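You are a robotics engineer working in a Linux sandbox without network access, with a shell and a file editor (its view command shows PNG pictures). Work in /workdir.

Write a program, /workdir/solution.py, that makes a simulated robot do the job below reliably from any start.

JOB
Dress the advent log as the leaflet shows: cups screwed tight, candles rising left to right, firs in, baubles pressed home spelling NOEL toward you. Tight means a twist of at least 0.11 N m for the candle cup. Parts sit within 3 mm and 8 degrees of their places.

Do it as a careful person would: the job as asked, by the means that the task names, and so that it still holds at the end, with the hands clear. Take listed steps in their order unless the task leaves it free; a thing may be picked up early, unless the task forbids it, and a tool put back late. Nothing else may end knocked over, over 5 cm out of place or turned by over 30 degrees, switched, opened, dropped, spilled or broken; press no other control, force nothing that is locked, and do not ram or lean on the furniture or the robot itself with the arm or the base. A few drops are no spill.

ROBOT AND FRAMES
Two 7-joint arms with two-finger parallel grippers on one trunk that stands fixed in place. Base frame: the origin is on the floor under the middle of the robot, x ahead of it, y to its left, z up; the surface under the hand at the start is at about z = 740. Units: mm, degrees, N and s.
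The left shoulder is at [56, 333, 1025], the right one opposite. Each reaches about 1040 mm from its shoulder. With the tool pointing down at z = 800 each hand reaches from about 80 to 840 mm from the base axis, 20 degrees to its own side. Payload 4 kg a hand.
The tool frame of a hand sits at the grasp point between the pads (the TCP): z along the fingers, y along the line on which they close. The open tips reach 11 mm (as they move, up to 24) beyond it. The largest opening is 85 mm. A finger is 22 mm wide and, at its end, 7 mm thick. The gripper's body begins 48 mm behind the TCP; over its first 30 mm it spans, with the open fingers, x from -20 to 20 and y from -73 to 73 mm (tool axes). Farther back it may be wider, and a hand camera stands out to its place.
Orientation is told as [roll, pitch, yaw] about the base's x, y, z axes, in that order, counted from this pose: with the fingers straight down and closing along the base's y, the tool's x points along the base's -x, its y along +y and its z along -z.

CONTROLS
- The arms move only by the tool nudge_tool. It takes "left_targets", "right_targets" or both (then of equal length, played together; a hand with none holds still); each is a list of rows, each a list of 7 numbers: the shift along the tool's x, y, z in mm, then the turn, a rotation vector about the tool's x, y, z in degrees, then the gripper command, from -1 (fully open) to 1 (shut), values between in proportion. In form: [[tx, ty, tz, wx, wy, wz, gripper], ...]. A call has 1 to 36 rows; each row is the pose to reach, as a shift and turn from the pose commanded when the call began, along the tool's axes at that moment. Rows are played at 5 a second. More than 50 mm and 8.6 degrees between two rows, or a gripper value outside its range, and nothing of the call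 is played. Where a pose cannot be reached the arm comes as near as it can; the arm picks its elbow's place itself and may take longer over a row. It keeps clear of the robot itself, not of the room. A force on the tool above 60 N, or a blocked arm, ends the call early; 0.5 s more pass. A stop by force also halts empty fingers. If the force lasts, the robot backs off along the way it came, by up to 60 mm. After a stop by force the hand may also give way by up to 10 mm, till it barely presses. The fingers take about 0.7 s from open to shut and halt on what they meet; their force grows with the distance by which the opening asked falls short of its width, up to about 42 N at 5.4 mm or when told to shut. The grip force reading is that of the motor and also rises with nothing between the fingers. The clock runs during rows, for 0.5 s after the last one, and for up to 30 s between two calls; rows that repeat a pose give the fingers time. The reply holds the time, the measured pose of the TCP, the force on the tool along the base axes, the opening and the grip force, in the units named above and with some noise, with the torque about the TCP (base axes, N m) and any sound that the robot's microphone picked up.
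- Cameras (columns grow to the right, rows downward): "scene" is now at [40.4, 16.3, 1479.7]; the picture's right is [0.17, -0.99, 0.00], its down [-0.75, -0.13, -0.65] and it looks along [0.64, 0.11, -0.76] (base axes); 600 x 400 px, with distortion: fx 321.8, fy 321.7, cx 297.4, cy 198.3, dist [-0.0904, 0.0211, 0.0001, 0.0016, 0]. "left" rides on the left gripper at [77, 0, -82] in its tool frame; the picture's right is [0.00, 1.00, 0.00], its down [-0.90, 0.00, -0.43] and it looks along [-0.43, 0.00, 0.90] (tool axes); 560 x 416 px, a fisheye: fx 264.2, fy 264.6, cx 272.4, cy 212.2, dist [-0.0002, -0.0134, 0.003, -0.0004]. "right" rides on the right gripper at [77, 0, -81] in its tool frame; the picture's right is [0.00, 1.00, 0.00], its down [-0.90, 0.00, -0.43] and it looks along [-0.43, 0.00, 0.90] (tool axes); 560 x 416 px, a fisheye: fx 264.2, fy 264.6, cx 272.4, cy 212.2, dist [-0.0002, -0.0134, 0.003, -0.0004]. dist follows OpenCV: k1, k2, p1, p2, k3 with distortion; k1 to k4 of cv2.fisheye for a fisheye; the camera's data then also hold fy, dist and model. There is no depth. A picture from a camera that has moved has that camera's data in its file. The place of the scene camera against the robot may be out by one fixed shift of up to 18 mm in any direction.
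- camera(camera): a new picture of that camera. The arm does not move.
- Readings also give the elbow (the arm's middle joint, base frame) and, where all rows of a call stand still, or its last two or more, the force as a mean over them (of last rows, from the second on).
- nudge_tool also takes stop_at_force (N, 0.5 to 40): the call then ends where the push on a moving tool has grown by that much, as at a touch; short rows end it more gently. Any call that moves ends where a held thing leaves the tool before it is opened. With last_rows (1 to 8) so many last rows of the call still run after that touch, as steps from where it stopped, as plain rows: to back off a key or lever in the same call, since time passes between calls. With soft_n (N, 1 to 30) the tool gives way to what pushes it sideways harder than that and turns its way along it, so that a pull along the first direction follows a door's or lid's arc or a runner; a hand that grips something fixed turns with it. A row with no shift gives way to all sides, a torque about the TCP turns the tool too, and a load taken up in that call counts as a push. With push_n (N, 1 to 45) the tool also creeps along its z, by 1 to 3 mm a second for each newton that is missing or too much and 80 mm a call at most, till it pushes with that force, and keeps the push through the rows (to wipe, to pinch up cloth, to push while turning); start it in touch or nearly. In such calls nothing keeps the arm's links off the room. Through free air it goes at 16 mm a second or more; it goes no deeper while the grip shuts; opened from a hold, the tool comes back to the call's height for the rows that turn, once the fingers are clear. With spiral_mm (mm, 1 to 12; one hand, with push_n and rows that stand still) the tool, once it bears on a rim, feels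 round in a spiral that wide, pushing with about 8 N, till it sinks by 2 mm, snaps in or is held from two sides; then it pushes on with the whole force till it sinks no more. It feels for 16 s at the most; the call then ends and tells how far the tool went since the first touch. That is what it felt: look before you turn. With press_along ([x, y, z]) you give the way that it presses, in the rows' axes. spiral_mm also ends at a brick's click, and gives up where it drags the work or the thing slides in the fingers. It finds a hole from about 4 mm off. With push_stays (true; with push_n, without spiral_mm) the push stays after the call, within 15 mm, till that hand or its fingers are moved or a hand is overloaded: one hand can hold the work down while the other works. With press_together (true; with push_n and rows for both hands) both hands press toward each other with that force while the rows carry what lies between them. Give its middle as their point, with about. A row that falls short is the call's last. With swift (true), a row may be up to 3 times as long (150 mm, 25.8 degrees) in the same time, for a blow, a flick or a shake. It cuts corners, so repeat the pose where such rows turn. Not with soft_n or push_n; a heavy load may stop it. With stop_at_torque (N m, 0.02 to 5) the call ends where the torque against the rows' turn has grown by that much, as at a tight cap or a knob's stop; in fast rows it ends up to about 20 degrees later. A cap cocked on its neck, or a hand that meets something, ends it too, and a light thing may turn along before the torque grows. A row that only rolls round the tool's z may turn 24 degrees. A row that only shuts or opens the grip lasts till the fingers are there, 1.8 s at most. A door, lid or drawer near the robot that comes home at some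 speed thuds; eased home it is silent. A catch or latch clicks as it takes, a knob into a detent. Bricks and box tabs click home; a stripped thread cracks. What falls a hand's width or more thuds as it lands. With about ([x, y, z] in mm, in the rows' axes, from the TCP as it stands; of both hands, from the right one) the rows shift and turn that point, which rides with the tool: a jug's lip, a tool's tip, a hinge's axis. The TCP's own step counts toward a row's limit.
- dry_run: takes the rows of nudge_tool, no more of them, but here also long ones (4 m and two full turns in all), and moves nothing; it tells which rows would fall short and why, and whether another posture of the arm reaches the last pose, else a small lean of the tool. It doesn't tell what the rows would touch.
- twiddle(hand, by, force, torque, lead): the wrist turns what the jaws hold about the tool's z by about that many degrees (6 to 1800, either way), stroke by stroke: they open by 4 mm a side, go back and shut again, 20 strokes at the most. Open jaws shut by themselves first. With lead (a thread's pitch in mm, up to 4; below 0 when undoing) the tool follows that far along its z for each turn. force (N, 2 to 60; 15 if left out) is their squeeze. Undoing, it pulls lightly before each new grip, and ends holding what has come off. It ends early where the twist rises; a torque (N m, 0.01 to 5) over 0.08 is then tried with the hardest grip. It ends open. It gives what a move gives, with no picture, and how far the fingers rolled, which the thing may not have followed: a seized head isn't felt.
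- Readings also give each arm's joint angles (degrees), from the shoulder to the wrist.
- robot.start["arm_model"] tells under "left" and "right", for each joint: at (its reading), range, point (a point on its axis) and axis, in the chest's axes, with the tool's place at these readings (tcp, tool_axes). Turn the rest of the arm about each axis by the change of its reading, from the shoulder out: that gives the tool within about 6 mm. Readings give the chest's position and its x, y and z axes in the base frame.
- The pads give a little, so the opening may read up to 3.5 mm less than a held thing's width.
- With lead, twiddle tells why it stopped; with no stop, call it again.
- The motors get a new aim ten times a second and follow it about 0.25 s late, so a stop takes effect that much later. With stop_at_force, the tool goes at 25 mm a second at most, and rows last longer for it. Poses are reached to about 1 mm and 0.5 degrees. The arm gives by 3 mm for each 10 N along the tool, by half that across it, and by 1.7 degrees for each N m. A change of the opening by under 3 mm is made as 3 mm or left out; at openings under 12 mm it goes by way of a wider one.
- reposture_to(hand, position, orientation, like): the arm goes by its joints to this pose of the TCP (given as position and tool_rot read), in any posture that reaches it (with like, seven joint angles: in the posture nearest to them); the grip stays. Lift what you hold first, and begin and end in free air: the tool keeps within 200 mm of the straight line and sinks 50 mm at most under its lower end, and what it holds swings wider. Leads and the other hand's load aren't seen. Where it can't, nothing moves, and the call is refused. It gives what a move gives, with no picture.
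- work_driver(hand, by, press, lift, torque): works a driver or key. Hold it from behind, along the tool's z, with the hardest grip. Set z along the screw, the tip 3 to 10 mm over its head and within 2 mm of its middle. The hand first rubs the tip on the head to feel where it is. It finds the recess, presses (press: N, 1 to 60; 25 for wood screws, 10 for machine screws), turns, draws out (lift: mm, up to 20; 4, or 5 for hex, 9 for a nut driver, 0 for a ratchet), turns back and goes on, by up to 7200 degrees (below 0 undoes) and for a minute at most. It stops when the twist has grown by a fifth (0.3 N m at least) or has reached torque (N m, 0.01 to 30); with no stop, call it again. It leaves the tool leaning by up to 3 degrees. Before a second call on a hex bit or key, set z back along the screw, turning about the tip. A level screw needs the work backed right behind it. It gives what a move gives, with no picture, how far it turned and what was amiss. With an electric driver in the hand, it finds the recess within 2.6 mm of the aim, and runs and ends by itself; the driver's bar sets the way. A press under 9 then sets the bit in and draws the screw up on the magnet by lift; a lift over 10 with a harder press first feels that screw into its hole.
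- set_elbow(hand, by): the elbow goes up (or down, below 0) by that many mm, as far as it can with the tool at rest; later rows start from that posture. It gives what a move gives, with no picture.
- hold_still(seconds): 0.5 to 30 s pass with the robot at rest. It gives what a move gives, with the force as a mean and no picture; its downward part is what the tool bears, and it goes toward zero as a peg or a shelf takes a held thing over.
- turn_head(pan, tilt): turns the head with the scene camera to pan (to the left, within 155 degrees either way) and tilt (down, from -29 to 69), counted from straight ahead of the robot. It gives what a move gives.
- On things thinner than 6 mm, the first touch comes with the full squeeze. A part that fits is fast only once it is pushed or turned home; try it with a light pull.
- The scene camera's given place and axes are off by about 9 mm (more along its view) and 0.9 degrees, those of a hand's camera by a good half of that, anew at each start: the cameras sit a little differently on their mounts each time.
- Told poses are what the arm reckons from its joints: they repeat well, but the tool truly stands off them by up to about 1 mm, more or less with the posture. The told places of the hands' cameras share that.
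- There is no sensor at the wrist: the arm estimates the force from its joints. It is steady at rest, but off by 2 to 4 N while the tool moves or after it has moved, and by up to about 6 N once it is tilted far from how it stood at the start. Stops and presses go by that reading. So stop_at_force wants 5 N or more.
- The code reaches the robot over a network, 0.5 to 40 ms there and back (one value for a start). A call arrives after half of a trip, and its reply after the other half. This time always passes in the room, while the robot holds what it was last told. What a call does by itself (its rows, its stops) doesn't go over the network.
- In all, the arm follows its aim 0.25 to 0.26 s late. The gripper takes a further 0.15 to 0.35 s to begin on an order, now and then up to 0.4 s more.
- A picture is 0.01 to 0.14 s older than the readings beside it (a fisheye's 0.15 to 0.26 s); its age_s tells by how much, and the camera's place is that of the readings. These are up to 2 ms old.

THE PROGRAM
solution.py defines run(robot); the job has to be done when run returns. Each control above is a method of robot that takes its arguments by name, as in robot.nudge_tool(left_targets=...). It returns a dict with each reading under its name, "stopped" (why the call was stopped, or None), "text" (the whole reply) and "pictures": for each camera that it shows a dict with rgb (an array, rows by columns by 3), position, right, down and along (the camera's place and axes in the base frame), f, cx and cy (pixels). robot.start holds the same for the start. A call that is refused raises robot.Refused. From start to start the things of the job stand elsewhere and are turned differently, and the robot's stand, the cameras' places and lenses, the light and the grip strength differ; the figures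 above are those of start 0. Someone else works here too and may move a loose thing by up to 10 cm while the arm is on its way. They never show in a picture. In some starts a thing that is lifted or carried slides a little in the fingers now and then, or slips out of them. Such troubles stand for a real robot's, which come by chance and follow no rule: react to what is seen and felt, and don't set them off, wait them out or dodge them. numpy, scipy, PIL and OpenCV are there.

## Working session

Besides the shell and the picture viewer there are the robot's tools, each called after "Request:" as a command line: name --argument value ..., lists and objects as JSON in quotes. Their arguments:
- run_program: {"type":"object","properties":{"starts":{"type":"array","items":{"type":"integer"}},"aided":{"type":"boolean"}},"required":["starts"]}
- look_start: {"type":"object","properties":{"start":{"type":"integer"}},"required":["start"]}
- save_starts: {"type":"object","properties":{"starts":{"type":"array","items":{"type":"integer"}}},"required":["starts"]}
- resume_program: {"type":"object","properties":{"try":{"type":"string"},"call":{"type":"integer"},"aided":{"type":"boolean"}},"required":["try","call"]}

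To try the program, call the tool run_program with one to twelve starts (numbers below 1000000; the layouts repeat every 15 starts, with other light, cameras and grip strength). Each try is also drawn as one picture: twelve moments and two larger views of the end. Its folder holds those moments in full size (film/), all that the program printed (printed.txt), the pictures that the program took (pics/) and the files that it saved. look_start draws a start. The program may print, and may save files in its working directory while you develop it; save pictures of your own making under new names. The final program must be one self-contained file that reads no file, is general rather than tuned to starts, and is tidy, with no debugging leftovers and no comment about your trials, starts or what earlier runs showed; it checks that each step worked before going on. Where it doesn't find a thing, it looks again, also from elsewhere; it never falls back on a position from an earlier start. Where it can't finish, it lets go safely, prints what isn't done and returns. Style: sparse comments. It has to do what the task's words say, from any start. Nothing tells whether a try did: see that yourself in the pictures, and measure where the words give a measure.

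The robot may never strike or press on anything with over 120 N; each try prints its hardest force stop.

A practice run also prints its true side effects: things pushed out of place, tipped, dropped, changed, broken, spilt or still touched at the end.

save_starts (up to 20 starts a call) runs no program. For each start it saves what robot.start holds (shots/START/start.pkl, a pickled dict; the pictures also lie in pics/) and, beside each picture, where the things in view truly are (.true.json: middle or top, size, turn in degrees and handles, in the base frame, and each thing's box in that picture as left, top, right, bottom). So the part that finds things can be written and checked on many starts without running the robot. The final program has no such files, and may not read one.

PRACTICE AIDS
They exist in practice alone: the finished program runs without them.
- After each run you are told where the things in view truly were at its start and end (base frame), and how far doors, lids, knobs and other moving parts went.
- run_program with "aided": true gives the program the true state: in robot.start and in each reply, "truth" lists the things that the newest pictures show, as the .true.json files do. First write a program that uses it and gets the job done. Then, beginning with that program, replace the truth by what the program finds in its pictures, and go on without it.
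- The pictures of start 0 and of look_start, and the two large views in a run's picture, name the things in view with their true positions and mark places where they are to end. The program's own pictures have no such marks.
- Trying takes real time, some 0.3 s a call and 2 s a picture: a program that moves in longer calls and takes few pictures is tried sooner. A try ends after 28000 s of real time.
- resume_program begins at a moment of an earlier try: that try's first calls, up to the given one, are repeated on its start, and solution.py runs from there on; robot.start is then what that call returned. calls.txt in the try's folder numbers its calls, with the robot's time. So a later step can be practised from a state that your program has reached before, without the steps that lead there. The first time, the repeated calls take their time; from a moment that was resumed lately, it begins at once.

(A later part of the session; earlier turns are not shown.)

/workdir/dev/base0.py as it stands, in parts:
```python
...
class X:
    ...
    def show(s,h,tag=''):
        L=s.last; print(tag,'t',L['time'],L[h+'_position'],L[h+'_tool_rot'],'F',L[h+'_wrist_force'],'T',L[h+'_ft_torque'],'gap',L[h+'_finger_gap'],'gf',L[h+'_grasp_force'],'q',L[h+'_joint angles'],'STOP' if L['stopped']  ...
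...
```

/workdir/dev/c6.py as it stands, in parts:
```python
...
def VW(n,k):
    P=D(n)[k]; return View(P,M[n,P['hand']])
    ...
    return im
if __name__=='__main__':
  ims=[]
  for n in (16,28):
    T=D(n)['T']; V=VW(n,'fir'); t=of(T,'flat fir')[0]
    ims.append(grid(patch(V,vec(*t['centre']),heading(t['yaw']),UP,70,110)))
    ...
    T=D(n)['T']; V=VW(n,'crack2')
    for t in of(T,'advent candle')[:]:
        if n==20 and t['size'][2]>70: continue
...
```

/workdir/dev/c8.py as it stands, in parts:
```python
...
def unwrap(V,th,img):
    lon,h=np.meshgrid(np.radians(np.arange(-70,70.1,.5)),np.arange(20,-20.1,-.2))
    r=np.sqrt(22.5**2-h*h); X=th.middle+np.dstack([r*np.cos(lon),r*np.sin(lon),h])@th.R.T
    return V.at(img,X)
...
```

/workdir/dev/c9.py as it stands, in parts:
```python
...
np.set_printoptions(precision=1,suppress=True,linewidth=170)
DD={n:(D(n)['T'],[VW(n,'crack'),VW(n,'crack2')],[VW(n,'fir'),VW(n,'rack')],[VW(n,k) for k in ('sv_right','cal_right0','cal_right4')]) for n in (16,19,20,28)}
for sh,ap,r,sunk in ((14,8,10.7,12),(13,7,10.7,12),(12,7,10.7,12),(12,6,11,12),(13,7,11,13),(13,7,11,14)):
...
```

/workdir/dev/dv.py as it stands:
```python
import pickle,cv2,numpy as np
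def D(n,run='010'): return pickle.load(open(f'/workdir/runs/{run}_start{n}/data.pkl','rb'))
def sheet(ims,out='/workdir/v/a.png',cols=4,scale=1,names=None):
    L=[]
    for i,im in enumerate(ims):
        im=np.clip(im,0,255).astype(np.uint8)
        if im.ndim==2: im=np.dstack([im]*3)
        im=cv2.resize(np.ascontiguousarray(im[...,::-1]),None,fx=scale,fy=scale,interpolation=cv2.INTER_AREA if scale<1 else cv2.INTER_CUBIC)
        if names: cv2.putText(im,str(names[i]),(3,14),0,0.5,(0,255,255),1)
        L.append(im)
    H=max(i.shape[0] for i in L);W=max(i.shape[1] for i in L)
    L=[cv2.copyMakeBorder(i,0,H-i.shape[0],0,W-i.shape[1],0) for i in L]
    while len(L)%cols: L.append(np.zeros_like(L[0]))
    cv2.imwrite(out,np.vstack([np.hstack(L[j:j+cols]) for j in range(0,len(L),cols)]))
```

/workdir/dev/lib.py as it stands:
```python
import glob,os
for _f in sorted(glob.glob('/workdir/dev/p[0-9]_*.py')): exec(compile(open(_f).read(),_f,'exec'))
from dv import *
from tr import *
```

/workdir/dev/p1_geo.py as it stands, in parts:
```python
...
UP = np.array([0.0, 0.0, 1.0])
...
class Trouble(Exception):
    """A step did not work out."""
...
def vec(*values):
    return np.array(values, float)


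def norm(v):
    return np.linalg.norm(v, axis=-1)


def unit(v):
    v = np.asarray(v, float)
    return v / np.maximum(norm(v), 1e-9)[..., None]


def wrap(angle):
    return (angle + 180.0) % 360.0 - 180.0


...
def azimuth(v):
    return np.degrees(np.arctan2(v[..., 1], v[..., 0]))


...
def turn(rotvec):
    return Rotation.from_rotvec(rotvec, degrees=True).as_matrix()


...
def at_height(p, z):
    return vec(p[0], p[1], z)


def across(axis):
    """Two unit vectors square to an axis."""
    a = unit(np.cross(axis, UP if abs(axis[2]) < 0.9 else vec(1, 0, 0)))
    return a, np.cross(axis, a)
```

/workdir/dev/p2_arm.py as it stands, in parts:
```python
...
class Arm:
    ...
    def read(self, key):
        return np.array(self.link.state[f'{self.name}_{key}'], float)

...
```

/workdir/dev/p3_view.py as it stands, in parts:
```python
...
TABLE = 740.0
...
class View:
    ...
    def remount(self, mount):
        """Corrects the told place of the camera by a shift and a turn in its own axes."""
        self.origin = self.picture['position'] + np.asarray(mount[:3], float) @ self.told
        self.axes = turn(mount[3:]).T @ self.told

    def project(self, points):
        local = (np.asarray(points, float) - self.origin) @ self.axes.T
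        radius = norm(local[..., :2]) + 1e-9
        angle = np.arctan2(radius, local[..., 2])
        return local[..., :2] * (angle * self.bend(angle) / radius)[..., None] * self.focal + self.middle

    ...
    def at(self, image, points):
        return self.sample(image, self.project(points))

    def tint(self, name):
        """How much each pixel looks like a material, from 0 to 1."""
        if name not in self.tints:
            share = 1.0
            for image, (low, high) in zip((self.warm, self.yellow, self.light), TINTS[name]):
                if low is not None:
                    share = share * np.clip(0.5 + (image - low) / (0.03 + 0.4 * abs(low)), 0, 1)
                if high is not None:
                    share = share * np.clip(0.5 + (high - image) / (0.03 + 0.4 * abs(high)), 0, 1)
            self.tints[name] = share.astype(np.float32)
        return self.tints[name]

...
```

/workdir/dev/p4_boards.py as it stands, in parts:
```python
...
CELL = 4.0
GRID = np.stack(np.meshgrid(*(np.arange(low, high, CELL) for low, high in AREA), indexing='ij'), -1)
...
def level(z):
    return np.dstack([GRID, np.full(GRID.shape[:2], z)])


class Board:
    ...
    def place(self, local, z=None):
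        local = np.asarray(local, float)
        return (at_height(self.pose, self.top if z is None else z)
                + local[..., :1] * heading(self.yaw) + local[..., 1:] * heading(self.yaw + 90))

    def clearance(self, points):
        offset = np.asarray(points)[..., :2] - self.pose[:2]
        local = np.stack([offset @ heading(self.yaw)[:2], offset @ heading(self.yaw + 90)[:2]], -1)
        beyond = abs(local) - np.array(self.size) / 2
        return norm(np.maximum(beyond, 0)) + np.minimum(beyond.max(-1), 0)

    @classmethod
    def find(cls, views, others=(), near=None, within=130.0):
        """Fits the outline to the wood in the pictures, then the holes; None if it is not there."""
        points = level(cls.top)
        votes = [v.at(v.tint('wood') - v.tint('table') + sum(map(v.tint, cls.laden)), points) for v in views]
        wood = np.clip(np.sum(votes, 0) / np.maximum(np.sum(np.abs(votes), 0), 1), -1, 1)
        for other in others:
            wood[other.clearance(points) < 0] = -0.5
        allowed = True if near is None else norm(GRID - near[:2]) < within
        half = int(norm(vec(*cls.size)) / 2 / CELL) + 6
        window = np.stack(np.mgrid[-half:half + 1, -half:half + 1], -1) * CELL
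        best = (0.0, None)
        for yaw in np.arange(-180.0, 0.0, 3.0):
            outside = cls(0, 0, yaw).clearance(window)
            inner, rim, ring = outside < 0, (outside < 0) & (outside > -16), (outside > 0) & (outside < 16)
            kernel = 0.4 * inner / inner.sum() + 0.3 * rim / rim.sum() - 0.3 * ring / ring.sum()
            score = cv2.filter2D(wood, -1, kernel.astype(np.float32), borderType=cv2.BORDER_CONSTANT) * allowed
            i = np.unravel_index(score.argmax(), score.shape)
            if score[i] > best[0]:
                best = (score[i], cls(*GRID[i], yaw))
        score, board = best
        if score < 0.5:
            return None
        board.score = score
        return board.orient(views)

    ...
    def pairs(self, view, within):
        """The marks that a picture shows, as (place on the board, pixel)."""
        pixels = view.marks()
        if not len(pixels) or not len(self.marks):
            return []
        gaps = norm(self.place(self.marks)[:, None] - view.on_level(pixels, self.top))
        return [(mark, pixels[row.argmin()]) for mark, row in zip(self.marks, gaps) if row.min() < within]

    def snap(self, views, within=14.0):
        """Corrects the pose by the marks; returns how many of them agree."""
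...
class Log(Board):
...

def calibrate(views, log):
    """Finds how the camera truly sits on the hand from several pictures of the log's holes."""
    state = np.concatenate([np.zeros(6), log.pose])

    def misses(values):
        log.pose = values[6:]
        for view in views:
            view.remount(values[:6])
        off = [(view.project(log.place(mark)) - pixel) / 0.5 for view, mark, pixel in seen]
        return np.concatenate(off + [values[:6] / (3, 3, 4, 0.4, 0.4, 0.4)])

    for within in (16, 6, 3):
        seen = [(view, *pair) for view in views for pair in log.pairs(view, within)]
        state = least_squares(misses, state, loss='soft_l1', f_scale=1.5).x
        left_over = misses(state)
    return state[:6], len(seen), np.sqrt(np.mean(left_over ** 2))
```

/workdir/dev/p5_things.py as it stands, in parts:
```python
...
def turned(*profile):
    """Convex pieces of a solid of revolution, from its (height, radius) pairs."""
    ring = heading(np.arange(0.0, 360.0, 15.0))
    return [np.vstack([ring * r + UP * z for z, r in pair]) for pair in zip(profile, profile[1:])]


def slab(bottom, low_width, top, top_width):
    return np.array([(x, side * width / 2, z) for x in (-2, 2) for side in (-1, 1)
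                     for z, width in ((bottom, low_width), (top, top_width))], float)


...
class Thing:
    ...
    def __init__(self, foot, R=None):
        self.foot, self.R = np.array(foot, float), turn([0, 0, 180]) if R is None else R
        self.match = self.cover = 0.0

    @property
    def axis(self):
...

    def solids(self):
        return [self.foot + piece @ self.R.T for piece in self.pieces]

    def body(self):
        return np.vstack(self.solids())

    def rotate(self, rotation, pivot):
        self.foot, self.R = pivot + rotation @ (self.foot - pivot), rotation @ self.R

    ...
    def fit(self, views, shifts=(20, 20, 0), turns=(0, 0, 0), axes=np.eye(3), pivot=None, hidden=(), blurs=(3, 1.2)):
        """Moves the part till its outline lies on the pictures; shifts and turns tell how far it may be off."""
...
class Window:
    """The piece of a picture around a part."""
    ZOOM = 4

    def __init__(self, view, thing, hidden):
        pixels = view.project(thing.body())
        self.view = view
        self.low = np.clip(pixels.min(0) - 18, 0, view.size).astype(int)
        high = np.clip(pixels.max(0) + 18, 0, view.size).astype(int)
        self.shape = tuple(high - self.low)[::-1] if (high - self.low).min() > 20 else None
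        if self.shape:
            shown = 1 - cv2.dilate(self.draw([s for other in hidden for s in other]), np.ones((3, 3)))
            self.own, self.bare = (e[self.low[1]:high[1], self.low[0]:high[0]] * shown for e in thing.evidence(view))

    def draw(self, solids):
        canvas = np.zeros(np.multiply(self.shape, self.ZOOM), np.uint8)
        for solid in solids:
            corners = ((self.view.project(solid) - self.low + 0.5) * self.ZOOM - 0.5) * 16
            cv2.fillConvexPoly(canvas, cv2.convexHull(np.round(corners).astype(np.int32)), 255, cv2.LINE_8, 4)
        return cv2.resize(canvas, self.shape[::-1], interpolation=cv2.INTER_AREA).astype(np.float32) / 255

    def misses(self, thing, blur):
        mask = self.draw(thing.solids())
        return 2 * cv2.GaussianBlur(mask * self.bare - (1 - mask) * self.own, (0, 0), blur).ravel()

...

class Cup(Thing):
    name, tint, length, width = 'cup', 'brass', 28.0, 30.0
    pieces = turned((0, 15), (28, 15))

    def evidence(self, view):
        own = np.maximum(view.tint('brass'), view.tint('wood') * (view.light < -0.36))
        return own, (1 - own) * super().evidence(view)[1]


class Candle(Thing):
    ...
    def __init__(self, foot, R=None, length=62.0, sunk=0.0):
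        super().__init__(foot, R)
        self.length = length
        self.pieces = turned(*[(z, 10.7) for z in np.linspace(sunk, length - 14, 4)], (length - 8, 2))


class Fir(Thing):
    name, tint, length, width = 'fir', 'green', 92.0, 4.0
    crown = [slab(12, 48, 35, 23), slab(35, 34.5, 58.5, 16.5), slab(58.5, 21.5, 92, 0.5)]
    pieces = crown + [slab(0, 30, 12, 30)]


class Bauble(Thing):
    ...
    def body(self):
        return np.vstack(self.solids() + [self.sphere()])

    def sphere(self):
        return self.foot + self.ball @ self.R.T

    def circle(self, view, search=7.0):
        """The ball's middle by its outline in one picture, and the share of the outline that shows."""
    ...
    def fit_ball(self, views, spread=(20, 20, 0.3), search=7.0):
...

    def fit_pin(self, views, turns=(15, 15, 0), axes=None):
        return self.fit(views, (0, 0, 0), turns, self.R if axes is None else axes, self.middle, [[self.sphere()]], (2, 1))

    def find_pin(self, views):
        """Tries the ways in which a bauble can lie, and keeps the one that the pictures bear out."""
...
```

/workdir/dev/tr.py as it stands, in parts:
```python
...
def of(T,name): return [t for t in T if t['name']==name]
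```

```bash
cd /workdir/dev; python3 - <<'E'
s=open('p5_things.py').read()
s=s.replace("turned(*[(z, 10.7) for z in np.linspace(sunk, length - 14, 4)], (length - 8, 2))","turned(*[(z, 11) for z in np.linspace(sunk, length - 12, 4)], (length - 6, 2))")
s=s.replace("crown = [slab(12, 48, 35, 23), slab(35, 34.5, 58.5, 16.5), slab(58.5, 21.5, 92, 0.5)]","crown = [slab(11.5, 48, 34, 23), slab(34, 34.5, 57.5, 16.5), slab(57.5, 21.5, 91, 0.5)]")
open('p5_things.py','w').write(s)
E
cat e5.py | head -60; cut -c1-420 ../runs/007_start0/printed.txt | head -40; cut -c1-420 ../runs/008_start0/printed.txt | head -40; ls ../runs/010_start16 ../runs/010_start16/pics | head -20; cat ../runs/010_start16/pics/001_left.json
```

```text
def run(robot):
    x=X(robot); h='right'
    x.go('left',[350,500,1000],ori())
    c,a,_=logp(x)
    cups=[(437,-261),(557,-175)]
    for k,(sx,off) in enumerate(((99,(0,0)),(33,(2,1.5)))):
        s=c+sx*e(a)+30*e(a+90); Y=ori(0,0,a+90)
        x.go(h,[*cups[k],850],Y,gap=45)
        x.go(h,[*cups[k],767.5],Y,hold=1)
        x.go(h,gap=0,hold=4); sh(x,h,'grip')
        x.go(h,[*cups[k],850]); x.pic(h,f'held{k}')
        x.go(h,[*(s+off),850]); x.go(h,[*(s+off),830],hold=1); x.pic(h,f'over{k}')
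        x.go(h,[*(s+off),810],stop_at_force=5,step=2); sh(x,h,'touch'); x.pic(h,f'touch{k}')
        if k:
            x.upd(robot.nudge_tool(right_targets=[[0,0,0,0,0,0,1]]*3,push_n=8,spiral_mm=5)); sh(x,h,'spiral')
        print(near(x,'candle cup',s,h))
        for i in range(3):
            r=x.upd(robot.twiddle(hand=h,by=720,force=20,torque=0.16,lead=1.0)); sh(x,h,'twiddle'); print(r['time'],near(x,'candle cup',s,h))
        x.pic(h,f'done{k}')
        x.g[h]=0
        x.go(h,x.pose(h)[0]+[0,0,60])
        print(logp(x))
grip [436.2, -260.1, 767.0] [0.0, 0.0, -32.9] F [0.0, -0.3, -0.5] Tz -0.08 gap 30.0 42.0
touch [621.5, -44.4, 814.9] [0.1, -0.2, -33.0] F [0.3, 0.6, 0.4] Tz -0.02 gap 30.0 41.2
   >> stopped in row 11 (right hand): the force on the tool changed by as much as was asked; the commanded pose now lies on the row's line, as far along as the tool got
([622.0, -45.0, 802.0], 56.0, 0)
twiddle [622.1, -45.2, 813.7] [0.1, 0.4, 146.7] F [0.3, 0.5, 0.6] Tz -0.15 gap 44.9 0.1
   >> fingers rolled: 720.0 | strokes: 5
63.9 ([622.0, -45.0, 800.0], 56.0, 0)
twiddle [621.9, -45.4, 813.2] [0.7, 0.5, -147.8] F [1.1, 0.3, -0.2] Tz -0.23 gap 44.9 0.2
   >> fingers rolled: 339.0 | strokes: 5 | stopped: the twist at the wrist rose to the torque asked for
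105.5 ([622.0, -45.0, 799.0], 64.0, 0)
twiddle [621.8, -45.2, 813.4] [0.5, 0.7, -151.3] F [-0.4, 0.1, -1.3] Tz -0.21 gap 44.5 0.0
   >> fingers rolled: 2.0 | strokes: 2 | stopped: the twist at the wrist rose to the torque asked for
117.2 ([622.0, -45.0, 799.0], 60.0, 0)
(array([650.,  55.]), -122.0, 0)
grip [556.9, -174.3, 767.1] [-0.2, 0.1, -32.9] F [-0.4, 0.1, 0.5] Tz 0.14 gap 29.6 41.4
touch [658.7, 12.7, 822.8] [-0.1, -0.1, -33.0] F [-0.8, 0.5, 1.6] Tz -0.11 gap 29.6 42.1
   >> stopped in row 7 (right hand): the force on the tool changed by as much as was asked; the commanded pose now lies on the row's line, as far along as the tool got
spiral [657.0, 9.6, 815.2] [-0.1, 0.0, -33.0] F [-1.0, 0.6, 0.5] Tz -0.01 gap 29.6 42.0
   >> the right tool went since the first touch: [-1.8, -2.8, -7.9] | stopped in row 3 (right hand): it sank and bears again, or is held from two sides; the commanded pose is now the measured one
([657.0, 10.0, 802.0], -96.0, 0)
twiddle [657.0, 9.7, 813.5] [0.1, -0.6, 146.6] F [-0.4, 0.9, 0.6] Tz -0.1 gap 44.5 0.0
   >> fingers rolled: 720.0 | strokes: 5
184.3 ([657.0, 10.0, 800.0], -96.0, 0)
twiddle [656.8, 9.4, 812.9] [-0.6, -0.6, -147.6] F [-1.1, -0.2, -0.3] Tz -0.12 gap 44.9 0.1
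   >> fingers rolled: 345.0 | strokes: 5 | stopped: the twist at the wrist rose to the torque asked for
225.5 ([657.0, 10.0, 799.0], -90.0, 0)
twiddle [656.9, 9.5, 813.1] [-0.5, -0.6, -150.0] F [-1.0, 0.1, -1.5] Tz 0.1 gap 44.5 0.0
   >> fingers rolled: 2.0 | strokes: 2 | stopped: the twist at the wrist rose to the torque asked for
237.5 ([657.0, 10.0, 799.0], -92.0, 0)
(array([649.,  54.]), -123.0, 0)
grip [782.9, -250.2, 836.3] [0.0, -20.0, -0.1] F [-1.8, -1.7, 1.0] Tz -0.17 gap 22.0 20.0
lift [783.4, -250.4, 856.6] [0.0, -20.0, -0.1] F [-0.9, -0.4, -0.3] Tz -0.24 gap 22.0 20.3
touch foot 813.2 [621.3, -44.7, 905.2] [0.1, -19.6, -32.9] F [-0.6, -0.3, -0.6] Tz -0.16 gap 22.0 20.3
   >> stopped in row 6 (right hand): the force on the tool changed by as much as was asked; the commanded pose now lies on the row's line, as far along as the tool got
push foot 813.0 [622.4, -44.7, 905.0] [0.3, -20.0, -33.1] F [-0.6, -1.9, 0.0] Tz -0.1 gap 22.0 20.2
   >> stopped in row 8 (right hand): the force on the tool changed by as much as was asked; the commanded pose now lies on the row's line, as far along as the tool got
([719.0, -186.0, 790.0], -90.0, 0)
grip [718.2, -185.4, 822.1] [-0.1, -20.1, -0.2] F [-1.9, -0.6, 1.5] Tz -0.09 gap 22.0 42.0
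lift [719.0, -186.6, 840.2] [-0.1, -20.1, -0.2] F [-1.6, -0.1, -1.2] Tz -0.18 gap 22.0 42.2
touch foot 800.1 [657.2, 9.9, 877.1] [0.2, -19.7, -32.7] F [-2.4, -1.2, -0.1] Tz -0.08 gap 22.0 41.8
   >> stopped in row 13 (right hand): the force on the tool changed by as much as was asked; the commanded pose now lies on the row's line, as far along as the tool got
push foot 800.1 [657.4, 10.1, 877.1] [0.1, -19.7, -32.7] F [-2.5, -1.9, 0.1] Tz -0.09 gap 22.0 42.0
   >> stopped in row 8 (right hand): the force on the tool changed by as much as was asked; the commanded pose now lies on the row's line, as far along as the tool got
([657.0, 10.0, 845.0], -122.0, 0)
 t 300.8 [450.1, 350.2, 1050.1] [0.0, 0.1, -0.2] F [0.5, -0.8, -1.3] T [-0.06, -0.18, 0.1] gap 85.2 gf 0.0 q [-45.8, 21.0, -59.6, 91.0, 18.4, 78.8, 164.3]  
 t 306.3 [770.7, 313.9, 814.3] [-2.0, 0.0, 90.0] F [-0.9, -0.7, -0.5] T [0.19, -0.37, 0.23] gap 24.8 gf 0.2 q [-3.8, 69.9, -22.3, 31.4, 21.4, 78.9, 82.3]  
grip [770.3, 313.3, 815.0] [-1.9, 0.0, 89.9] F [-1.8, 0.2, 0.0] Tz 0.2 gap 4.0 37.9
lift [771.4, 312.9, 834.6] [-1.9, 0.0, 89.9] F [-0.4, 1.0, 0.0] Tz 0.01 gap 4.0 38.1
touch foot 784.7 [732.0, 183.1, 851.7] [0.0, -0.4, 57.3] F [-1.6, 0.1, 0.2] Tz 0.16 gap 4.0 37.7
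   >> stopped in row 7 (left hand): the force on the tool changed by as much as was asked; the commanded pose now lies on the row's line, as far along as the tool got
spiral foot 773.1 [730.6, 180.6, 840.1] [0.4, 0.3, 57.0] F [0.5, -0.2, -0.3] Tz 0.24 gap 4.0 38.4
   >> the left tool went since the first touch: [-1.3, -2.2, -11.6] | stopped in row 3 (left hand): it sank and bears again, or is held from two sides; the commanded pose is now the measured one
([732.0, 182.0, 819.0], -123.0, 1)
grip [687.5, 315.4, 800.2] [-0.1, 0.1, 2.1] F [-0.4, 1.2, -2.0] Tz 0.2 gap 44.9 41.0
lift [688.5, 315.6, 820.5] [-0.1, 0.1, 2.1] F [-0.5, 1.2, -1.5] Tz 0.01 gap 44.9 40.7
touch foot 785.2 [677.4, 152.6, 839.2] [-0.2, -0.2, -33.0] F [-0.8, -0.4, 1.2] Tz 0.02 gap 44.9 40.8
   >> stopped in row 6 (left hand): the force on the tool changed by as much as was asked; the commanded pose now lies on the row's line, as far along as the tool got
spiral foot 770.8 [674.6, 156.4, 824.8] [-0.5, -0.2, -33.2] F [-0.1, -1.5, -1.4] Tz 0.18 gap 44.9 40.4
   >> the left tool went since the first touch: [-2.8, 4.2, -14.3] | heard: snap | stopped in row 3 (left hand): it sank and bears again, or is held from two sides; the commanded pose is now the measured one
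push 15 foot 770.3 [675.2, 155.5, 824.3] [0.0, -0.7, -33.3] F [-7.1, -0.4, 14.8] Tz 0.21 gap 44.9 40.7
([677.0, 154.0, 805.0], -123.0, 1)
push 25 foot 770.2 [675.2, 155.4, 824.2] [-0.2, -1.1, -33.3] F [-8.7, 0.4, 24.4] Tz 0.18 gap 44.9 41.4
([678.0, 154.0, 805.0], -123.0, 0)
push 35 foot 769.8 [675.4, 155.3, 823.8] [-0.6, -1.4, -33.4] F [-13.1, 2.4, 36.0] Tz 0.13 gap 44.9 41.4
([678.0, 154.0, 805.0], -123.0, 0)
([678.0, 154.0, 805.0], -123.0, 0)
../runs/010_start16:
calls.txt
data.pkl
film
film.png
pics
printed.txt
solution.py

../runs/010_start16/pics:
000_left.json
000_left.png
000_right.json
000_right.png
000_scene.json
000_scene.png
002_left.json
002_left.png
004_right.json
004_right.pngcat: ../runs/010_start16/pics/001_left.json: No such file or directory
```

```bash
cd /workdir/runs/010_start16; cat pics/002_left.json; echo; head -c 900 calls.txt; echo; ls pics | sed -n 8,14p; cat ../../dev/e6.py | sed -n 1,200p | grep -n "spiral\|push_n" 
```

```text
{"position": [309.6, 299.6, 1116.9], "right": [0.0031, 1.0, -0.0032], "down": [0.8142, -0.0007, 0.5806], "along": [0.5806, -0.0044, -0.8142], "f": 264.2, "cx": 272.4, "cy": 212.2, "fy": 264.6, "dist": [-0.0002, -0.0134, 0.003, -0.0004], "model": "fisheye", "age_s": 0.186}
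1 1.9 s nudge_tool
2 2.0 s camera
3 3.5 s nudge_tool
4 3.6 s camera
5 6.5 s nudge_tool
6 9.4 s nudge_tool
7 9.4 s camera
8 13.6 s nudge_tool
9 13.6 s camera
10 15.6 s nudge_tool
11 15.6 s camera
12 18.7 s nudge_tool
13 18.7 s camera
14 21.1 s nudge_tool
15 21.1 s camera
16 24.2 s nudge_tool
17 24.2 s camera
18 27.1 s nudge_tool
19 27.1 s camera
20 30.1 s nudge_tool
21 30.1 s camera
22 35.0 s nudge_tool
23 35.0 s camera
24 39.2 s nudge_tool
25 39.2 s camera
26 44.5 s nudge_tool
27 49.2 s nudge_tool
28 49.2 s camera
29 54.7 s nudge_tool
30 59.9 s nudge_tool
31 59.9 s camera
32 64.0 s nudge_tool
33 64.0 s camera
34 68.7 s nudge_tool
35 68.8 s camera
36 70.7 s nudge_tool
37 70.7 s camera
38 75.0 s nudge_tool
39 78.6 s nudge_tool
40 78.6 s camera
41 80.5 s nudge_tool
42 80.6 s camera
43 83.7 s nudge_tool
44 83.7 s camera
45 86.0 s nudge_tool
46 86.1 s camera
47 89.2 s nudge_tool
48 89.2 s cam
002_left.png
004_right.json
004_right.png
008_scene.json
008_scene.png
010_left.json
010_left.png
30:    x.upd(robot.nudge_tool(left_targets=[[0,0,0,0,0,0,1]]*3,push_n=15,spiral_mm=4)); sh(x,h,f'spiral foot {x.pose(h)[0][2]-L}')
41:    x.upd(robot.nudge_tool(left_targets=[[0,0,0,0,0,0,1]]*3,push_n=10,spiral_mm=4)); sh(x,h,f'spiral foot {x.pose(h)[0][2]-L}')
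43:        x.upd(robot.nudge_tool(left_targets=[[0,0,0,0,0,0,1]]*5,push_n=f)); sh(x,h,f'push {f} foot {x.pose(h)[0][2]-L}');  print(near(x,'letter bauble',np.array(s),h))
```

```bash
cd /workdir/dev; python3 - <<'E'
s=open('p4_boards.py').read()
i=s.index('def calibrate(')
s=s[:i]+'''def calibrate(sightings):
    """How a camera truly sits on its hand, from groups of pictures that each show the log at rest."""
    state = np.concatenate([np.zeros(6)] + [log.pose for log, _ in sightings])

    def misses(values):
        for (log, views), pose in zip(sightings, values[6:].reshape(-1, 3)):
            log.pose = pose
            for view in views:
                view.remount(values[:6])
        off = [(view.project(log.place(mark)) - pixel) / 0.5 for log, view, mark, pixel in seen]
        return np.concatenate(off + [values[:6] / (4, 4, 7, 0.4, 0.4, 0.4)])

    seen = []
    misses(state)
    for within in (20, 6, 3):
        seen = [(log, view, *pair) for log, views in sightings for view in views for pair in log.pairs(view, within)]
        state = least_squares(misses, state, loss='soft_l1', f_scale=1.5).x
        left_over = misses(state)
    if len(seen) < 10 or np.sqrt(np.mean(left_over ** 2)) > 2:
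        raise Trouble('the holes of the log were not seen well enough')
    return state[:6]
'''
s=s.replace('''        board.score = score
''','').replace('''    @classmethod
    def find(''','''    def solids(self):
        corners = np.array([(-1, -1), (1, -1), (1, 1), (-1, 1)]) * self.size / 2
        cuts = [corners * (0.25, 1) + (share * self.size[0], 0) for share in (-0.375, -0.125, 0.125, 0.375)]
        return [np.vstack([self.place(cut), self.place(cut, TABLE)]) for cut in cuts]

    @classmethod
    def find(''')
open('p4_boards.py','w').write(s)

s=open('p3_view.py').read()
s=s.replace('''    def tint(self, name):''','''    def unobstructed(self):
        """The pixels inside the lens's circle that the open fingers leave free."""
        u, v = (self.pixels - self.middle).transpose(2, 0, 1)
        return (np.hypot(u, v) < 272) & ((v < 32) | ((abs(u) < 58) & (v < 160)))

    def draw(self, solids, low=(0, 0), shape=None, zoom=1):
        """The share of each pixel that convex solids cover."""
        shape = shape or self.size[::-1]
        canvas = np.zeros(np.multiply(shape, zoom), np.uint8)
        for solid in solids:
            corners = ((self.project(solid) - low + 0.5) * zoom - 0.5) * 16
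            cv2.fillConvexPoly(canvas, cv2.convexHull(np.round(corners).astype(np.int32)), 255, cv2.LINE_8, 4)
        return cv2.resize(canvas, shape[::-1], interpolation=cv2.INTER_AREA).astype(np.float32) / 255

    def without(self, solids, margin=5):
        return 1 - cv2.dilate(self.draw(solids), np.ones((margin, margin)))

    def tint(self, name):''')
open('p3_view.py','w').write(s)

s=open('p5_things.py').read()
a=s.index("    def draw(self, solids):"); b=s.index("    def misses(self, thing, blur):")
s=s[:a]+'''    def draw(self, solids):
        return self.view.draw(solids, self.low, self.shape, 4)

'''+s[b:]
s=s.replace('''    ZOOM = 4
''','').replace("self.draw([s for other in hidden for s in other])","self.draw(hidden)").replace("[[self.sphere()]]","[self.sphere()]")
s=s.replace('''    def body(self):
        return np.vstack(self.solids())
''','''    def bulk(self):
        return self.solids()

    def body(self):
        return np.vstack(self.bulk())
''').replace('''    def body(self):
        return np.vstack(self.solids() + [self.sphere()])
''','''    def bulk(self):
        return self.solids() + [self.sphere()]
''')
s=s.replace('''        self.match = self.cover = 0.0
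''','''        self.match = self.cover = 0.0
        self.holder = None
''')
s=s.replace('''class Cup(Thing):''','''class Group(Thing):
    """Several parts of one colour that stand fixed to each other."""

    def __init__(self, origin, members):
        super().__init__(origin, np.eye(3))
        self.tint = members[0].tint
        self.pieces = [solid - origin for member in members for solid in member.solids()]


class Cup(Thing):''')
s=s.replace('''    def fit_pin(''','''    def likeness(self, view):
        """How well a picture shows a mirror ball of this letter's colour here, from 0 to 1."""
        centre, share = self.circle(view)
        a, b = across(unit(centre - view.origin))
        disc = np.array([centre + u * a + v * b for u in range(-18, 19, 3) for v in range(-18, 19, 3)
                         if np.hypot(u, v) < 19])
        colour = view.at(view.tint(self.COLOURS[self.letter]), disc).mean()
        glitter = view.at(view.light, disc).std()
        return share * min(colour / 0.5, 1) * min(glitter / 0.12, 1)

    def fit_pin(''')
open('p5_things.py','w').write(s)
E
cat > p6_table.py <<'E'


# ---------------------------------------------------------------- the table

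def cell_of(points):
    cells = np.round((np.asarray(points)[..., :2] - GRID[0, 0]) / CELL).astype(int)
    cells = np.clip(cells, 0, np.array(GRID.shape[:2]) - 1)
    return cells[..., 0], cells[..., 1]


def footprint(solid):
    mask = np.zeros(GRID.shape[:2], np.uint8)
    corners = np.round((solid[:, 1::-1] - GRID[0, 0, ::-1]) / CELL * 16).astype(np.int32)
    return cv2.fillConvexPoly(mask, cv2.convexHull(corners), 1, cv2.LINE_8, 4) > 0


def room_around(blocked):
    return ndimage.distance_transform_edt(~blocked) * CELL


def facing(board):
    return turn([0, 0, board.yaw - 90])


class Table:
    """What stands where, as last seen."""
    FAR_EDGE = 800.0

    def __init__(self):
        self.log = self.pick_rack = self.candle_rack = None
        self.things, self.fitted = [], {}
        self.clutter = np.zeros(GRID.shape[:2], bool)

    @property
    def boards(self):
        return [board for board in (self.log, self.pick_rack, self.candle_rack) if board]

    def floor(self):
        heights = np.full(GRID.shape[:2], TABLE)
        for board in self.boards:
            heights[board.clearance(GRID) < 0] = board.top
        return heights

    def heights(self, skip=()):
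        heights = np.maximum(self.floor(), TABLE + 18 * self.clutter)
        for thing in self.everything(skip):
            for solid in thing.bulk():
                heights = np.maximum(heights, footprint(solid) * solid[:, 2].max())
        return heights

    def everything(self, skip=()):
        return [thing for thing in self.things + list(self.fitted.values()) if thing not in skip]

    def solids(self, skip=()):
        return [solid for thing in self.everything(skip) for solid in thing.bulk()]

    def loose(self, kind):
        return [thing for thing in self.things if isinstance(thing, kind)]

    def move_board(self, board, pose):
        """Takes a new pose for a board and for what it holds."""
        spin, old = turn([0, 0, pose[2] - board.yaw]), at_height(board.pose, 0)
        for thing in self.everything():
            if thing.holder == board.name:
                thing.rotate(spin, old)
                thing.foot = thing.foot + at_height(pose, 0) - old
        board.pose = vec(*pose)

    def track(self, board, views):
        """Follows a board into new pictures; returns how far it had moved, or None if they do not show it."""
        seen = type(board)(*board.pose)
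        if seen.snap(views, 9.0) < 2:
            seen = type(board).find(views, [b for b in self.boards if b is not board], board.pose)
            if seen is None:
                return None
            seen.pose[2] += 180 * round((board.yaw - seen.yaw) / 180)
            seen.snap(views)
        moved = norm(seen.place(board.marks) - board.place(board.marks)).max()
        self.move_board(board, seen.pose)
        return moved

    def find_boards(self, views):
        found = []
        for kind, old in zip((Log, PickRack, CandleRack), (self.log, self.pick_rack, self.candle_rack)):
            board = kind.find(views, [b for b in found if b])
            if board and old:
                if self.fitted or kind is not Log:
                    board.pose[2] += 180 * round((old.yaw - board.yaw) / 180)
                self.move_board(old, board.pose)
            found.append(old or board)
        self.log, self.pick_rack, self.candle_rack = found

    def read(self, views):
        """Takes stock of all that the pictures show."""
        self.find_boards(views)
        self.things = []
        if self.candle_rack:
            self.things += self.racked_candles(views)
        if self.pick_rack:
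            self.things += self.racked_firs(views)
        for letter in 'NOEL':
            if ('bauble', 'NOEL'.index(letter)) not in self.fitted:
                self.things += self.find_bauble(views, letter)
        self.things += self.find_cups(views)
        self.find_clutter(views)

    def peaks(self, view, image, lift, radius, least):
        """Places on the table and the boards where a colour fills a disc, the best first."""
        points = level(0)
        points[..., 2] = self.floor() + lift
        seen = view.at(image * view.unobstructed() * view.without(self.solids(), 3), points)
        seen = cv2.GaussianBlur(seen, (0, 0), radius / CELL / 1.5) * (GRID[..., 0] < self.FAR_EDGE + 40)
        tops = (seen >= ndimage.maximum_filter(seen, 9)) & (seen > least)
        return points[tops][np.argsort(-seen[tops])][:12]

    def find_cups(self, views):
        cups = []
        for view in views:
            for point in self.peaks(view, view.tint('brass'), 17, 12, 0.4):
                cup = Cup(point - 17 * UP).fit([view], hidden=self.solids())
                if cup.match > 0.72 and cup.cover > 0.65:
                    cups.append((norm(cup.foot - view.origin) / cup.match, cup))
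        kept = []
        for _, cup in sorted(cups, key=lambda pair: pair[0]):
            if all(norm(cup.middle - other.middle) > 27 for other in kept):
                kept.append(cup)
        return kept

    def find_bauble(self, views, letter):
        rack, found = self.pick_rack, []
        for view in views:
            spots = self.peaks(view, view.tint(Bauble.COLOURS[letter]), Bauble.RADIUS, 15, 0.3)
            guesses = [Bauble(spot, letter) for spot in spots]
            for hole in rack.holes if rack else ():
                guesses.append(Bauble(rack.place(hole, rack.top - 14 + Bauble.STEM), letter, facing(rack)))
                guesses[-1].holder = rack.name
            for ball in guesses:
                ball.fit_ball([view])
                in_place = not ball.holder or norm(rack.place(rack.holes) - ball.foot)[..., None].min() < 16
                score = ball.likeness(view) * in_place
                if score > 0.55:
                    found.append((score + 0.1 * bool(ball.holder) - norm(ball.middle - view.origin) / 2000, ball))
        if not found:
            return []
        ball = max(found, key=lambda pair: pair[0])[1]
        return [ball if ball.holder else ball.find_pin(views)]

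    def racked_firs(self, views):
        rack, firs = self.pick_rack, []
        for slot in rack.slots:
            fir = Fir(rack.place(slot, rack.top - 12), facing(rack))
            fir.pieces, fir.holder = Fir.crown, rack.name
            if fir.fit(views, (4, 4, 0)).match > 0.6 and fir.cover > 0.3:
                firs.append(fir)
        return firs

    def racked_candles(self, views):
        """Finds which length of candle stands in which hole of the rack."""
        rack = self.candle_rack

        def candles(lengths):
            return [Candle(rack.place(hole, rack.top - 12), facing(rack), length, 12)
                    for hole, length in zip(rack.holes, lengths) if length]

        def misfit(lengths):
            masks = (w.draw([s for candle in candles(lengths) for s in candle.solids()]) for w in windows)
            return sum((m * (w.bare + 0.2 * (1 - w.own)) + (1 - m) * w.own).sum() for m, w in zip(masks, windows))

        lengths = [Candle.LENGTHS[-1]] * 4
        whole = Group(rack.place((0, 0)), candles(lengths))
        near = [s for thing in self.fitted.values() for s in thing.bulk()]
        windows = [w for w in (Window(view, whole, near) for view in views) if w.shape]
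        for _ in range(3):
            for i in range(4):
                lengths[i] = min((0,) + Candle.LENGTHS, key=lambda x: misfit(lengths[:i] + [x] + lengths[i + 1:]))
            if any(lengths):
                spin = 4 * (np.count_nonzero(lengths) > 1)
                group = Group(rack.place((0, 0)), candles(lengths)).fit(views, (8, 8, 0), (0, 0, spin), hidden=near)
                rack.pose = vec(*group.foot[:2], rack.yaw + azimuth(group.front))
        found = candles(lengths)
        for candle in found:
            candle.holder = rack.name
        return found

    def find_clutter(self, views):
        """Marks what is neither bare table nor a known thing, the floor beside the table included."""
        known = self.solids() + [solid for board in self.boards for solid in board.solids()]
        bare, other, seen = np.zeros((3, *GRID.shape[:2]), bool)
        for view in views:
            free = view.unobstructed()
            shown, table = view.at(free * view.without(known, 9), level(TABLE + 4)) > 0.5, view.tint('table')
            is_table = view.at(table, level(TABLE + 4)) > 0.7
            bare, other = bare | (shown & is_table), other | (shown & ~is_table)
            seen |= view.at(free, level(TABLE)) > 0.5
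        self.clutter = ndimage.binary_opening((other & ~bare) | ~seen, np.ones((2, 2)))

    def free_spot(self, near, side, room, avoid=False, skip=()):
        blocked = (self.heights(skip) > TABLE) | avoid | (GRID[..., 0] > 700) | (side * GRID[..., 1] > 520)
        space = room_around(blocked)
        cost = norm(GRID - near[:2]) + 12 * np.maximum(room - space, 0) + 2 * np.maximum(40 - side * GRID[..., 1], 0)
        best = np.unravel_index(cost.argmin(), cost.shape)
        if space[best] < 0.6 * room:
            raise Trouble('there is no free place on the table')
        return at_height(GRID[best], TABLE)

    def log_route(self, goal):
        """Poses that lead the log to face the robot near the goal, and keep it off the racks and the other kit."""
        log = self.log
        fixed = self.clutter & (log.clearance(GRID) > 15)
        fixed |= GRID[..., 0] > max(self.FAR_EDGE - 20, np.vstack(log.solids())[:, 0].max() + 14)
        for board in self.boards[1:]:
            fixed |= board.clearance(GRID) < 0
        movable = np.zeros_like(fixed)
        for thing in self.things:
            movable |= footprint(thing.body()) & (not thing.holder)
        xs, ys = log.pose[0] + 12 * np.arange(-30, 8), log.pose[1] + 12 * np.arange(-18, 19)
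        yaws = np.arange(-180.0, 180.0, 7.5)
        centres = np.stack(np.meshgrid(xs, ys, indexing='ij'), -1)
        outline = [(x, y) for x in np.linspace(-180, 180, 25) for y in np.linspace(-57, 57, 5)]
        spaces = room_around(fixed), room_around(movable)
        cells = [cell_of(centres[:, :, None] + Log(0, 0, yaw).place(outline)[:, :2]) for yaw in yaws]
        hard, soft = (np.stack([space[c].min(-1) for c in cells], -1) for space in spaces)
        toll = 1 + np.maximum(28 - hard, 0) ** 2 / 20 + 1.5 * (soft < 22) + 10 * (abs(wrap(2 * yaws)) < 1)
        start = (30, 18, int(np.round((wrap(log.yaw) + 180) / 7.5)) % len(yaws))
        allowed = hard >= min(10, hard[start])
        front = int(np.flatnonzero(yaws == -90)[0])
        finish = norm((centres - goal) * (1, 0.7)) ** 2 / 60 + 8 * (soft[..., front] < 40)
        finish += np.maximum(45 - hard[..., front], 0)
        moves = [(np.array(m), norm(vec(*m) * (1, 1, 1.5))) for m in itertools.product((-1, 0, 1), repeat=3) if any(m)]
        queue, before = [(0.0, start, None)], {}
        while queue:
            cost, node, parent = heapq.heappop(queue)
            if node in before:
                continue
            before[node] = parent
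            if node == ():
                break
            if node[2] == front:
                heapq.heappush(queue, (cost + finish[node[:2]], (), node))
            for (i, j, k), length in moves:
                step = (node[0] + i, node[1] + j, (node[2] + k) % len(yaws))
                if 0 <= step[0] < len(xs) and 0 <= step[1] < len(ys) and allowed[step] and step not in before:
                    heapq.heappush(queue, (cost + 0.3 * length * toll[step], step, node))
        if () not in before:
            raise Trouble('there is no room to turn the log')
        route, node = [], before[()]
        while node is not None:
            route.insert(0, (xs[node[0]], ys[node[1]], yaws[node[2]]))
            node = before[node]
        route = np.array([log.pose] * 2 + route[1:] + route[-1:])
        route[:, 2] = np.unwrap(route[:, 2], period=360)
        return ndimage.uniform_filter1d(route, 3, 0, mode='nearest')
E
cat > c10.py <<'E'
from lib import *
from c6 import VW
import time,sys
np.set_printoptions(precision=0,suppress=True,linewidth=170)
def topview(tb,route=None,z=2):
    H=tb.heights(); im=np.dstack([np.clip(230-(H-740)*1.6,0,255)]*3); im[tb.clutter]=(200,120,120)
    im=cv2.resize(im.astype(np.uint8),None,fx=z,fy=z,interpolation=cv2.INTER_NEAREST)
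    px=lambda P:np.round((np.asarray(P)[...,1::-1]-GRID[0,0,::-1])/CELL*z).astype(np.int32)
    for q in ([] if route is None else list(route[::3])+[route[-1]]):
        cv2.polylines(im,[px(Log(*q).place([(-180,-57),(180,-57),(180,57),(-180,57)]))],True,(0,0,255),1)
    return im[::-1,::-1]
def report(tb,T):
    for th in tb.things:
        nm={'cup':'candle cup','candle':'advent candle','fir':'flat fir','bauble':'letter bauble'}[th.name]
        c=th.point(th.length/2); t=min(of(T,nm),key=lambda t:norm(c-t['centre']))
        print('  ',th.name,getattr(th,'letter',''),(th.length,t['size'][2]) if th.name=='candle' else '',(th.holder or '')[:1],c-t['centre'],end=';')
    print()
if __name__=='__main__':
  ims=[]
  for n in (16,19,20,28):
    T=D(n)['T']; vs=[VW(n,'sv_left'),VW(n,'sv_right')]; tb=Table(); t0=time.time(); tb.read(vs); t1=time.time()
    r=tb.log_route(vec(490,np.clip((tb.pick_rack.pose[1]+tb.candle_rack.pose[1])/2,-40,70)))
    print(n,[b.pose for b in tb.boards],round(t1-t0,1),round(time.time()-t1,1),len(r),r[-1]); report(tb,T); ims.append(topview(tb,r))
  sheet(ims,cols=2,scale=1.3)
E
python3 c10.py
```

```text
16 [array([716., -79., -92.]), array([683., 237., -89.]), array([ 737., -381.,  -82.])] 3.1 1.9 22 [488. -55. -90.]
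   candle  (92.0, 92.0) c [ 0. -1.  0.];   candle  (62.0, 62.0) c [ 0. -1.  0.];   candle  (77.0, 77.0) c [ 1. -1. -0.];   candle  (107.0, 107.0) c [ 1. -2. -0.];   fir   p [-2. -1.  0.];   fir   p [-2. -1.  0.];   bauble N  p [ 0. -2.  1.];   bauble O   [ 0. -0.  0.];   bauble E   [ 0.  1. -0.];   bauble L   [ 1. -1. -0.];   cup    [-1. -1.  0.];   cup    [-2.  0.  0.];   cup    [-1. -0.  0.];   cup    [-1.  0.  0.];
19 [array([ 698.,  -64., -103.]), array([665., 216., -90.]), array([ 797., -359., -117.])] 2.5 2.8 20 [494. -76. -90.]
   candle  (92.0, 92.0) c [3. 1. 0.];   candle  (62.0, 62.0) c [3. 1. 0.];   candle  (77.0, 77.0) c [ 3.  1. -0.];   candle  (107.0, 107.0) c [ 3.  1. -0.];   fir   p [-1.  1.  0.];   fir   p [-1.  1.  0.];   bauble N  p [0. 0. 1.];   bauble O   [-1. -0.  0.];   bauble E  p [-1.  1.  1.];   bauble L   [-0.  1.  4.];   cup    [1. 1. 0.];   cup    [0. 1. 0.];   cup    [1. 1. 0.];   cup    [-0.  1.  0.];
20 [array([700., -82., 105.]), array([668., 212., -90.]), array([ 735., -364.,  -80.])] 2.8 3.1 30 [472. -70. 270.]
   candle  (92.0, 92.0) c [ 2. -0.  0.];   candle  (62.0, 62.0) c [ 2. -0.  0.];   candle  (77.0, 77.0) c [ 2. -0. -0.];   candle  (107.0, 107.0) c [ 2. -0. -0.];   fir   p [-3.  0.  0.];   fir   p [-3.  0.  0.];   bauble N  p [-0. -1.  1.];   bauble O   [-1. -1.  0.];   bauble E   [-1. -1.  0.];   bauble L   [ 1. -2.  0.];   cup    [-0.  1.  0.];   cup    [-2.  0.  0.];   cup    [-1. -0.  0.];   cup    [-1.  0.  0.];
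28 [array([672.,  15., -90.]), array([665., 294., -94.]), array([ 759., -270.,  -93.])] 2.9 1.6 18 [492.   3. -90.]
   candle  (92.0, 92.0) c [-0. -2.  0.];   candle  (62.0, 62.0) c [ 0. -2.  0.];   candle  (77.0, 77.0) c [-0. -1. -0.];   candle  (107.0, 107.0) c [ 0. -1. -0.];   fir   p [ 1. -0.  0.];   fir   p [0. 0. 0.];   bauble N  p [-0. -0.  1.];   bauble O   [ 5.  3. -4.];   bauble E   [11. 17.  0.];   bauble L   [ 1. -1. -4.];   cup    [-0. -1.  0.];   cup    [-1. -1.  0.];   cup    [-1. -1.  0.];   cup    [-1. -0.  0.];
```

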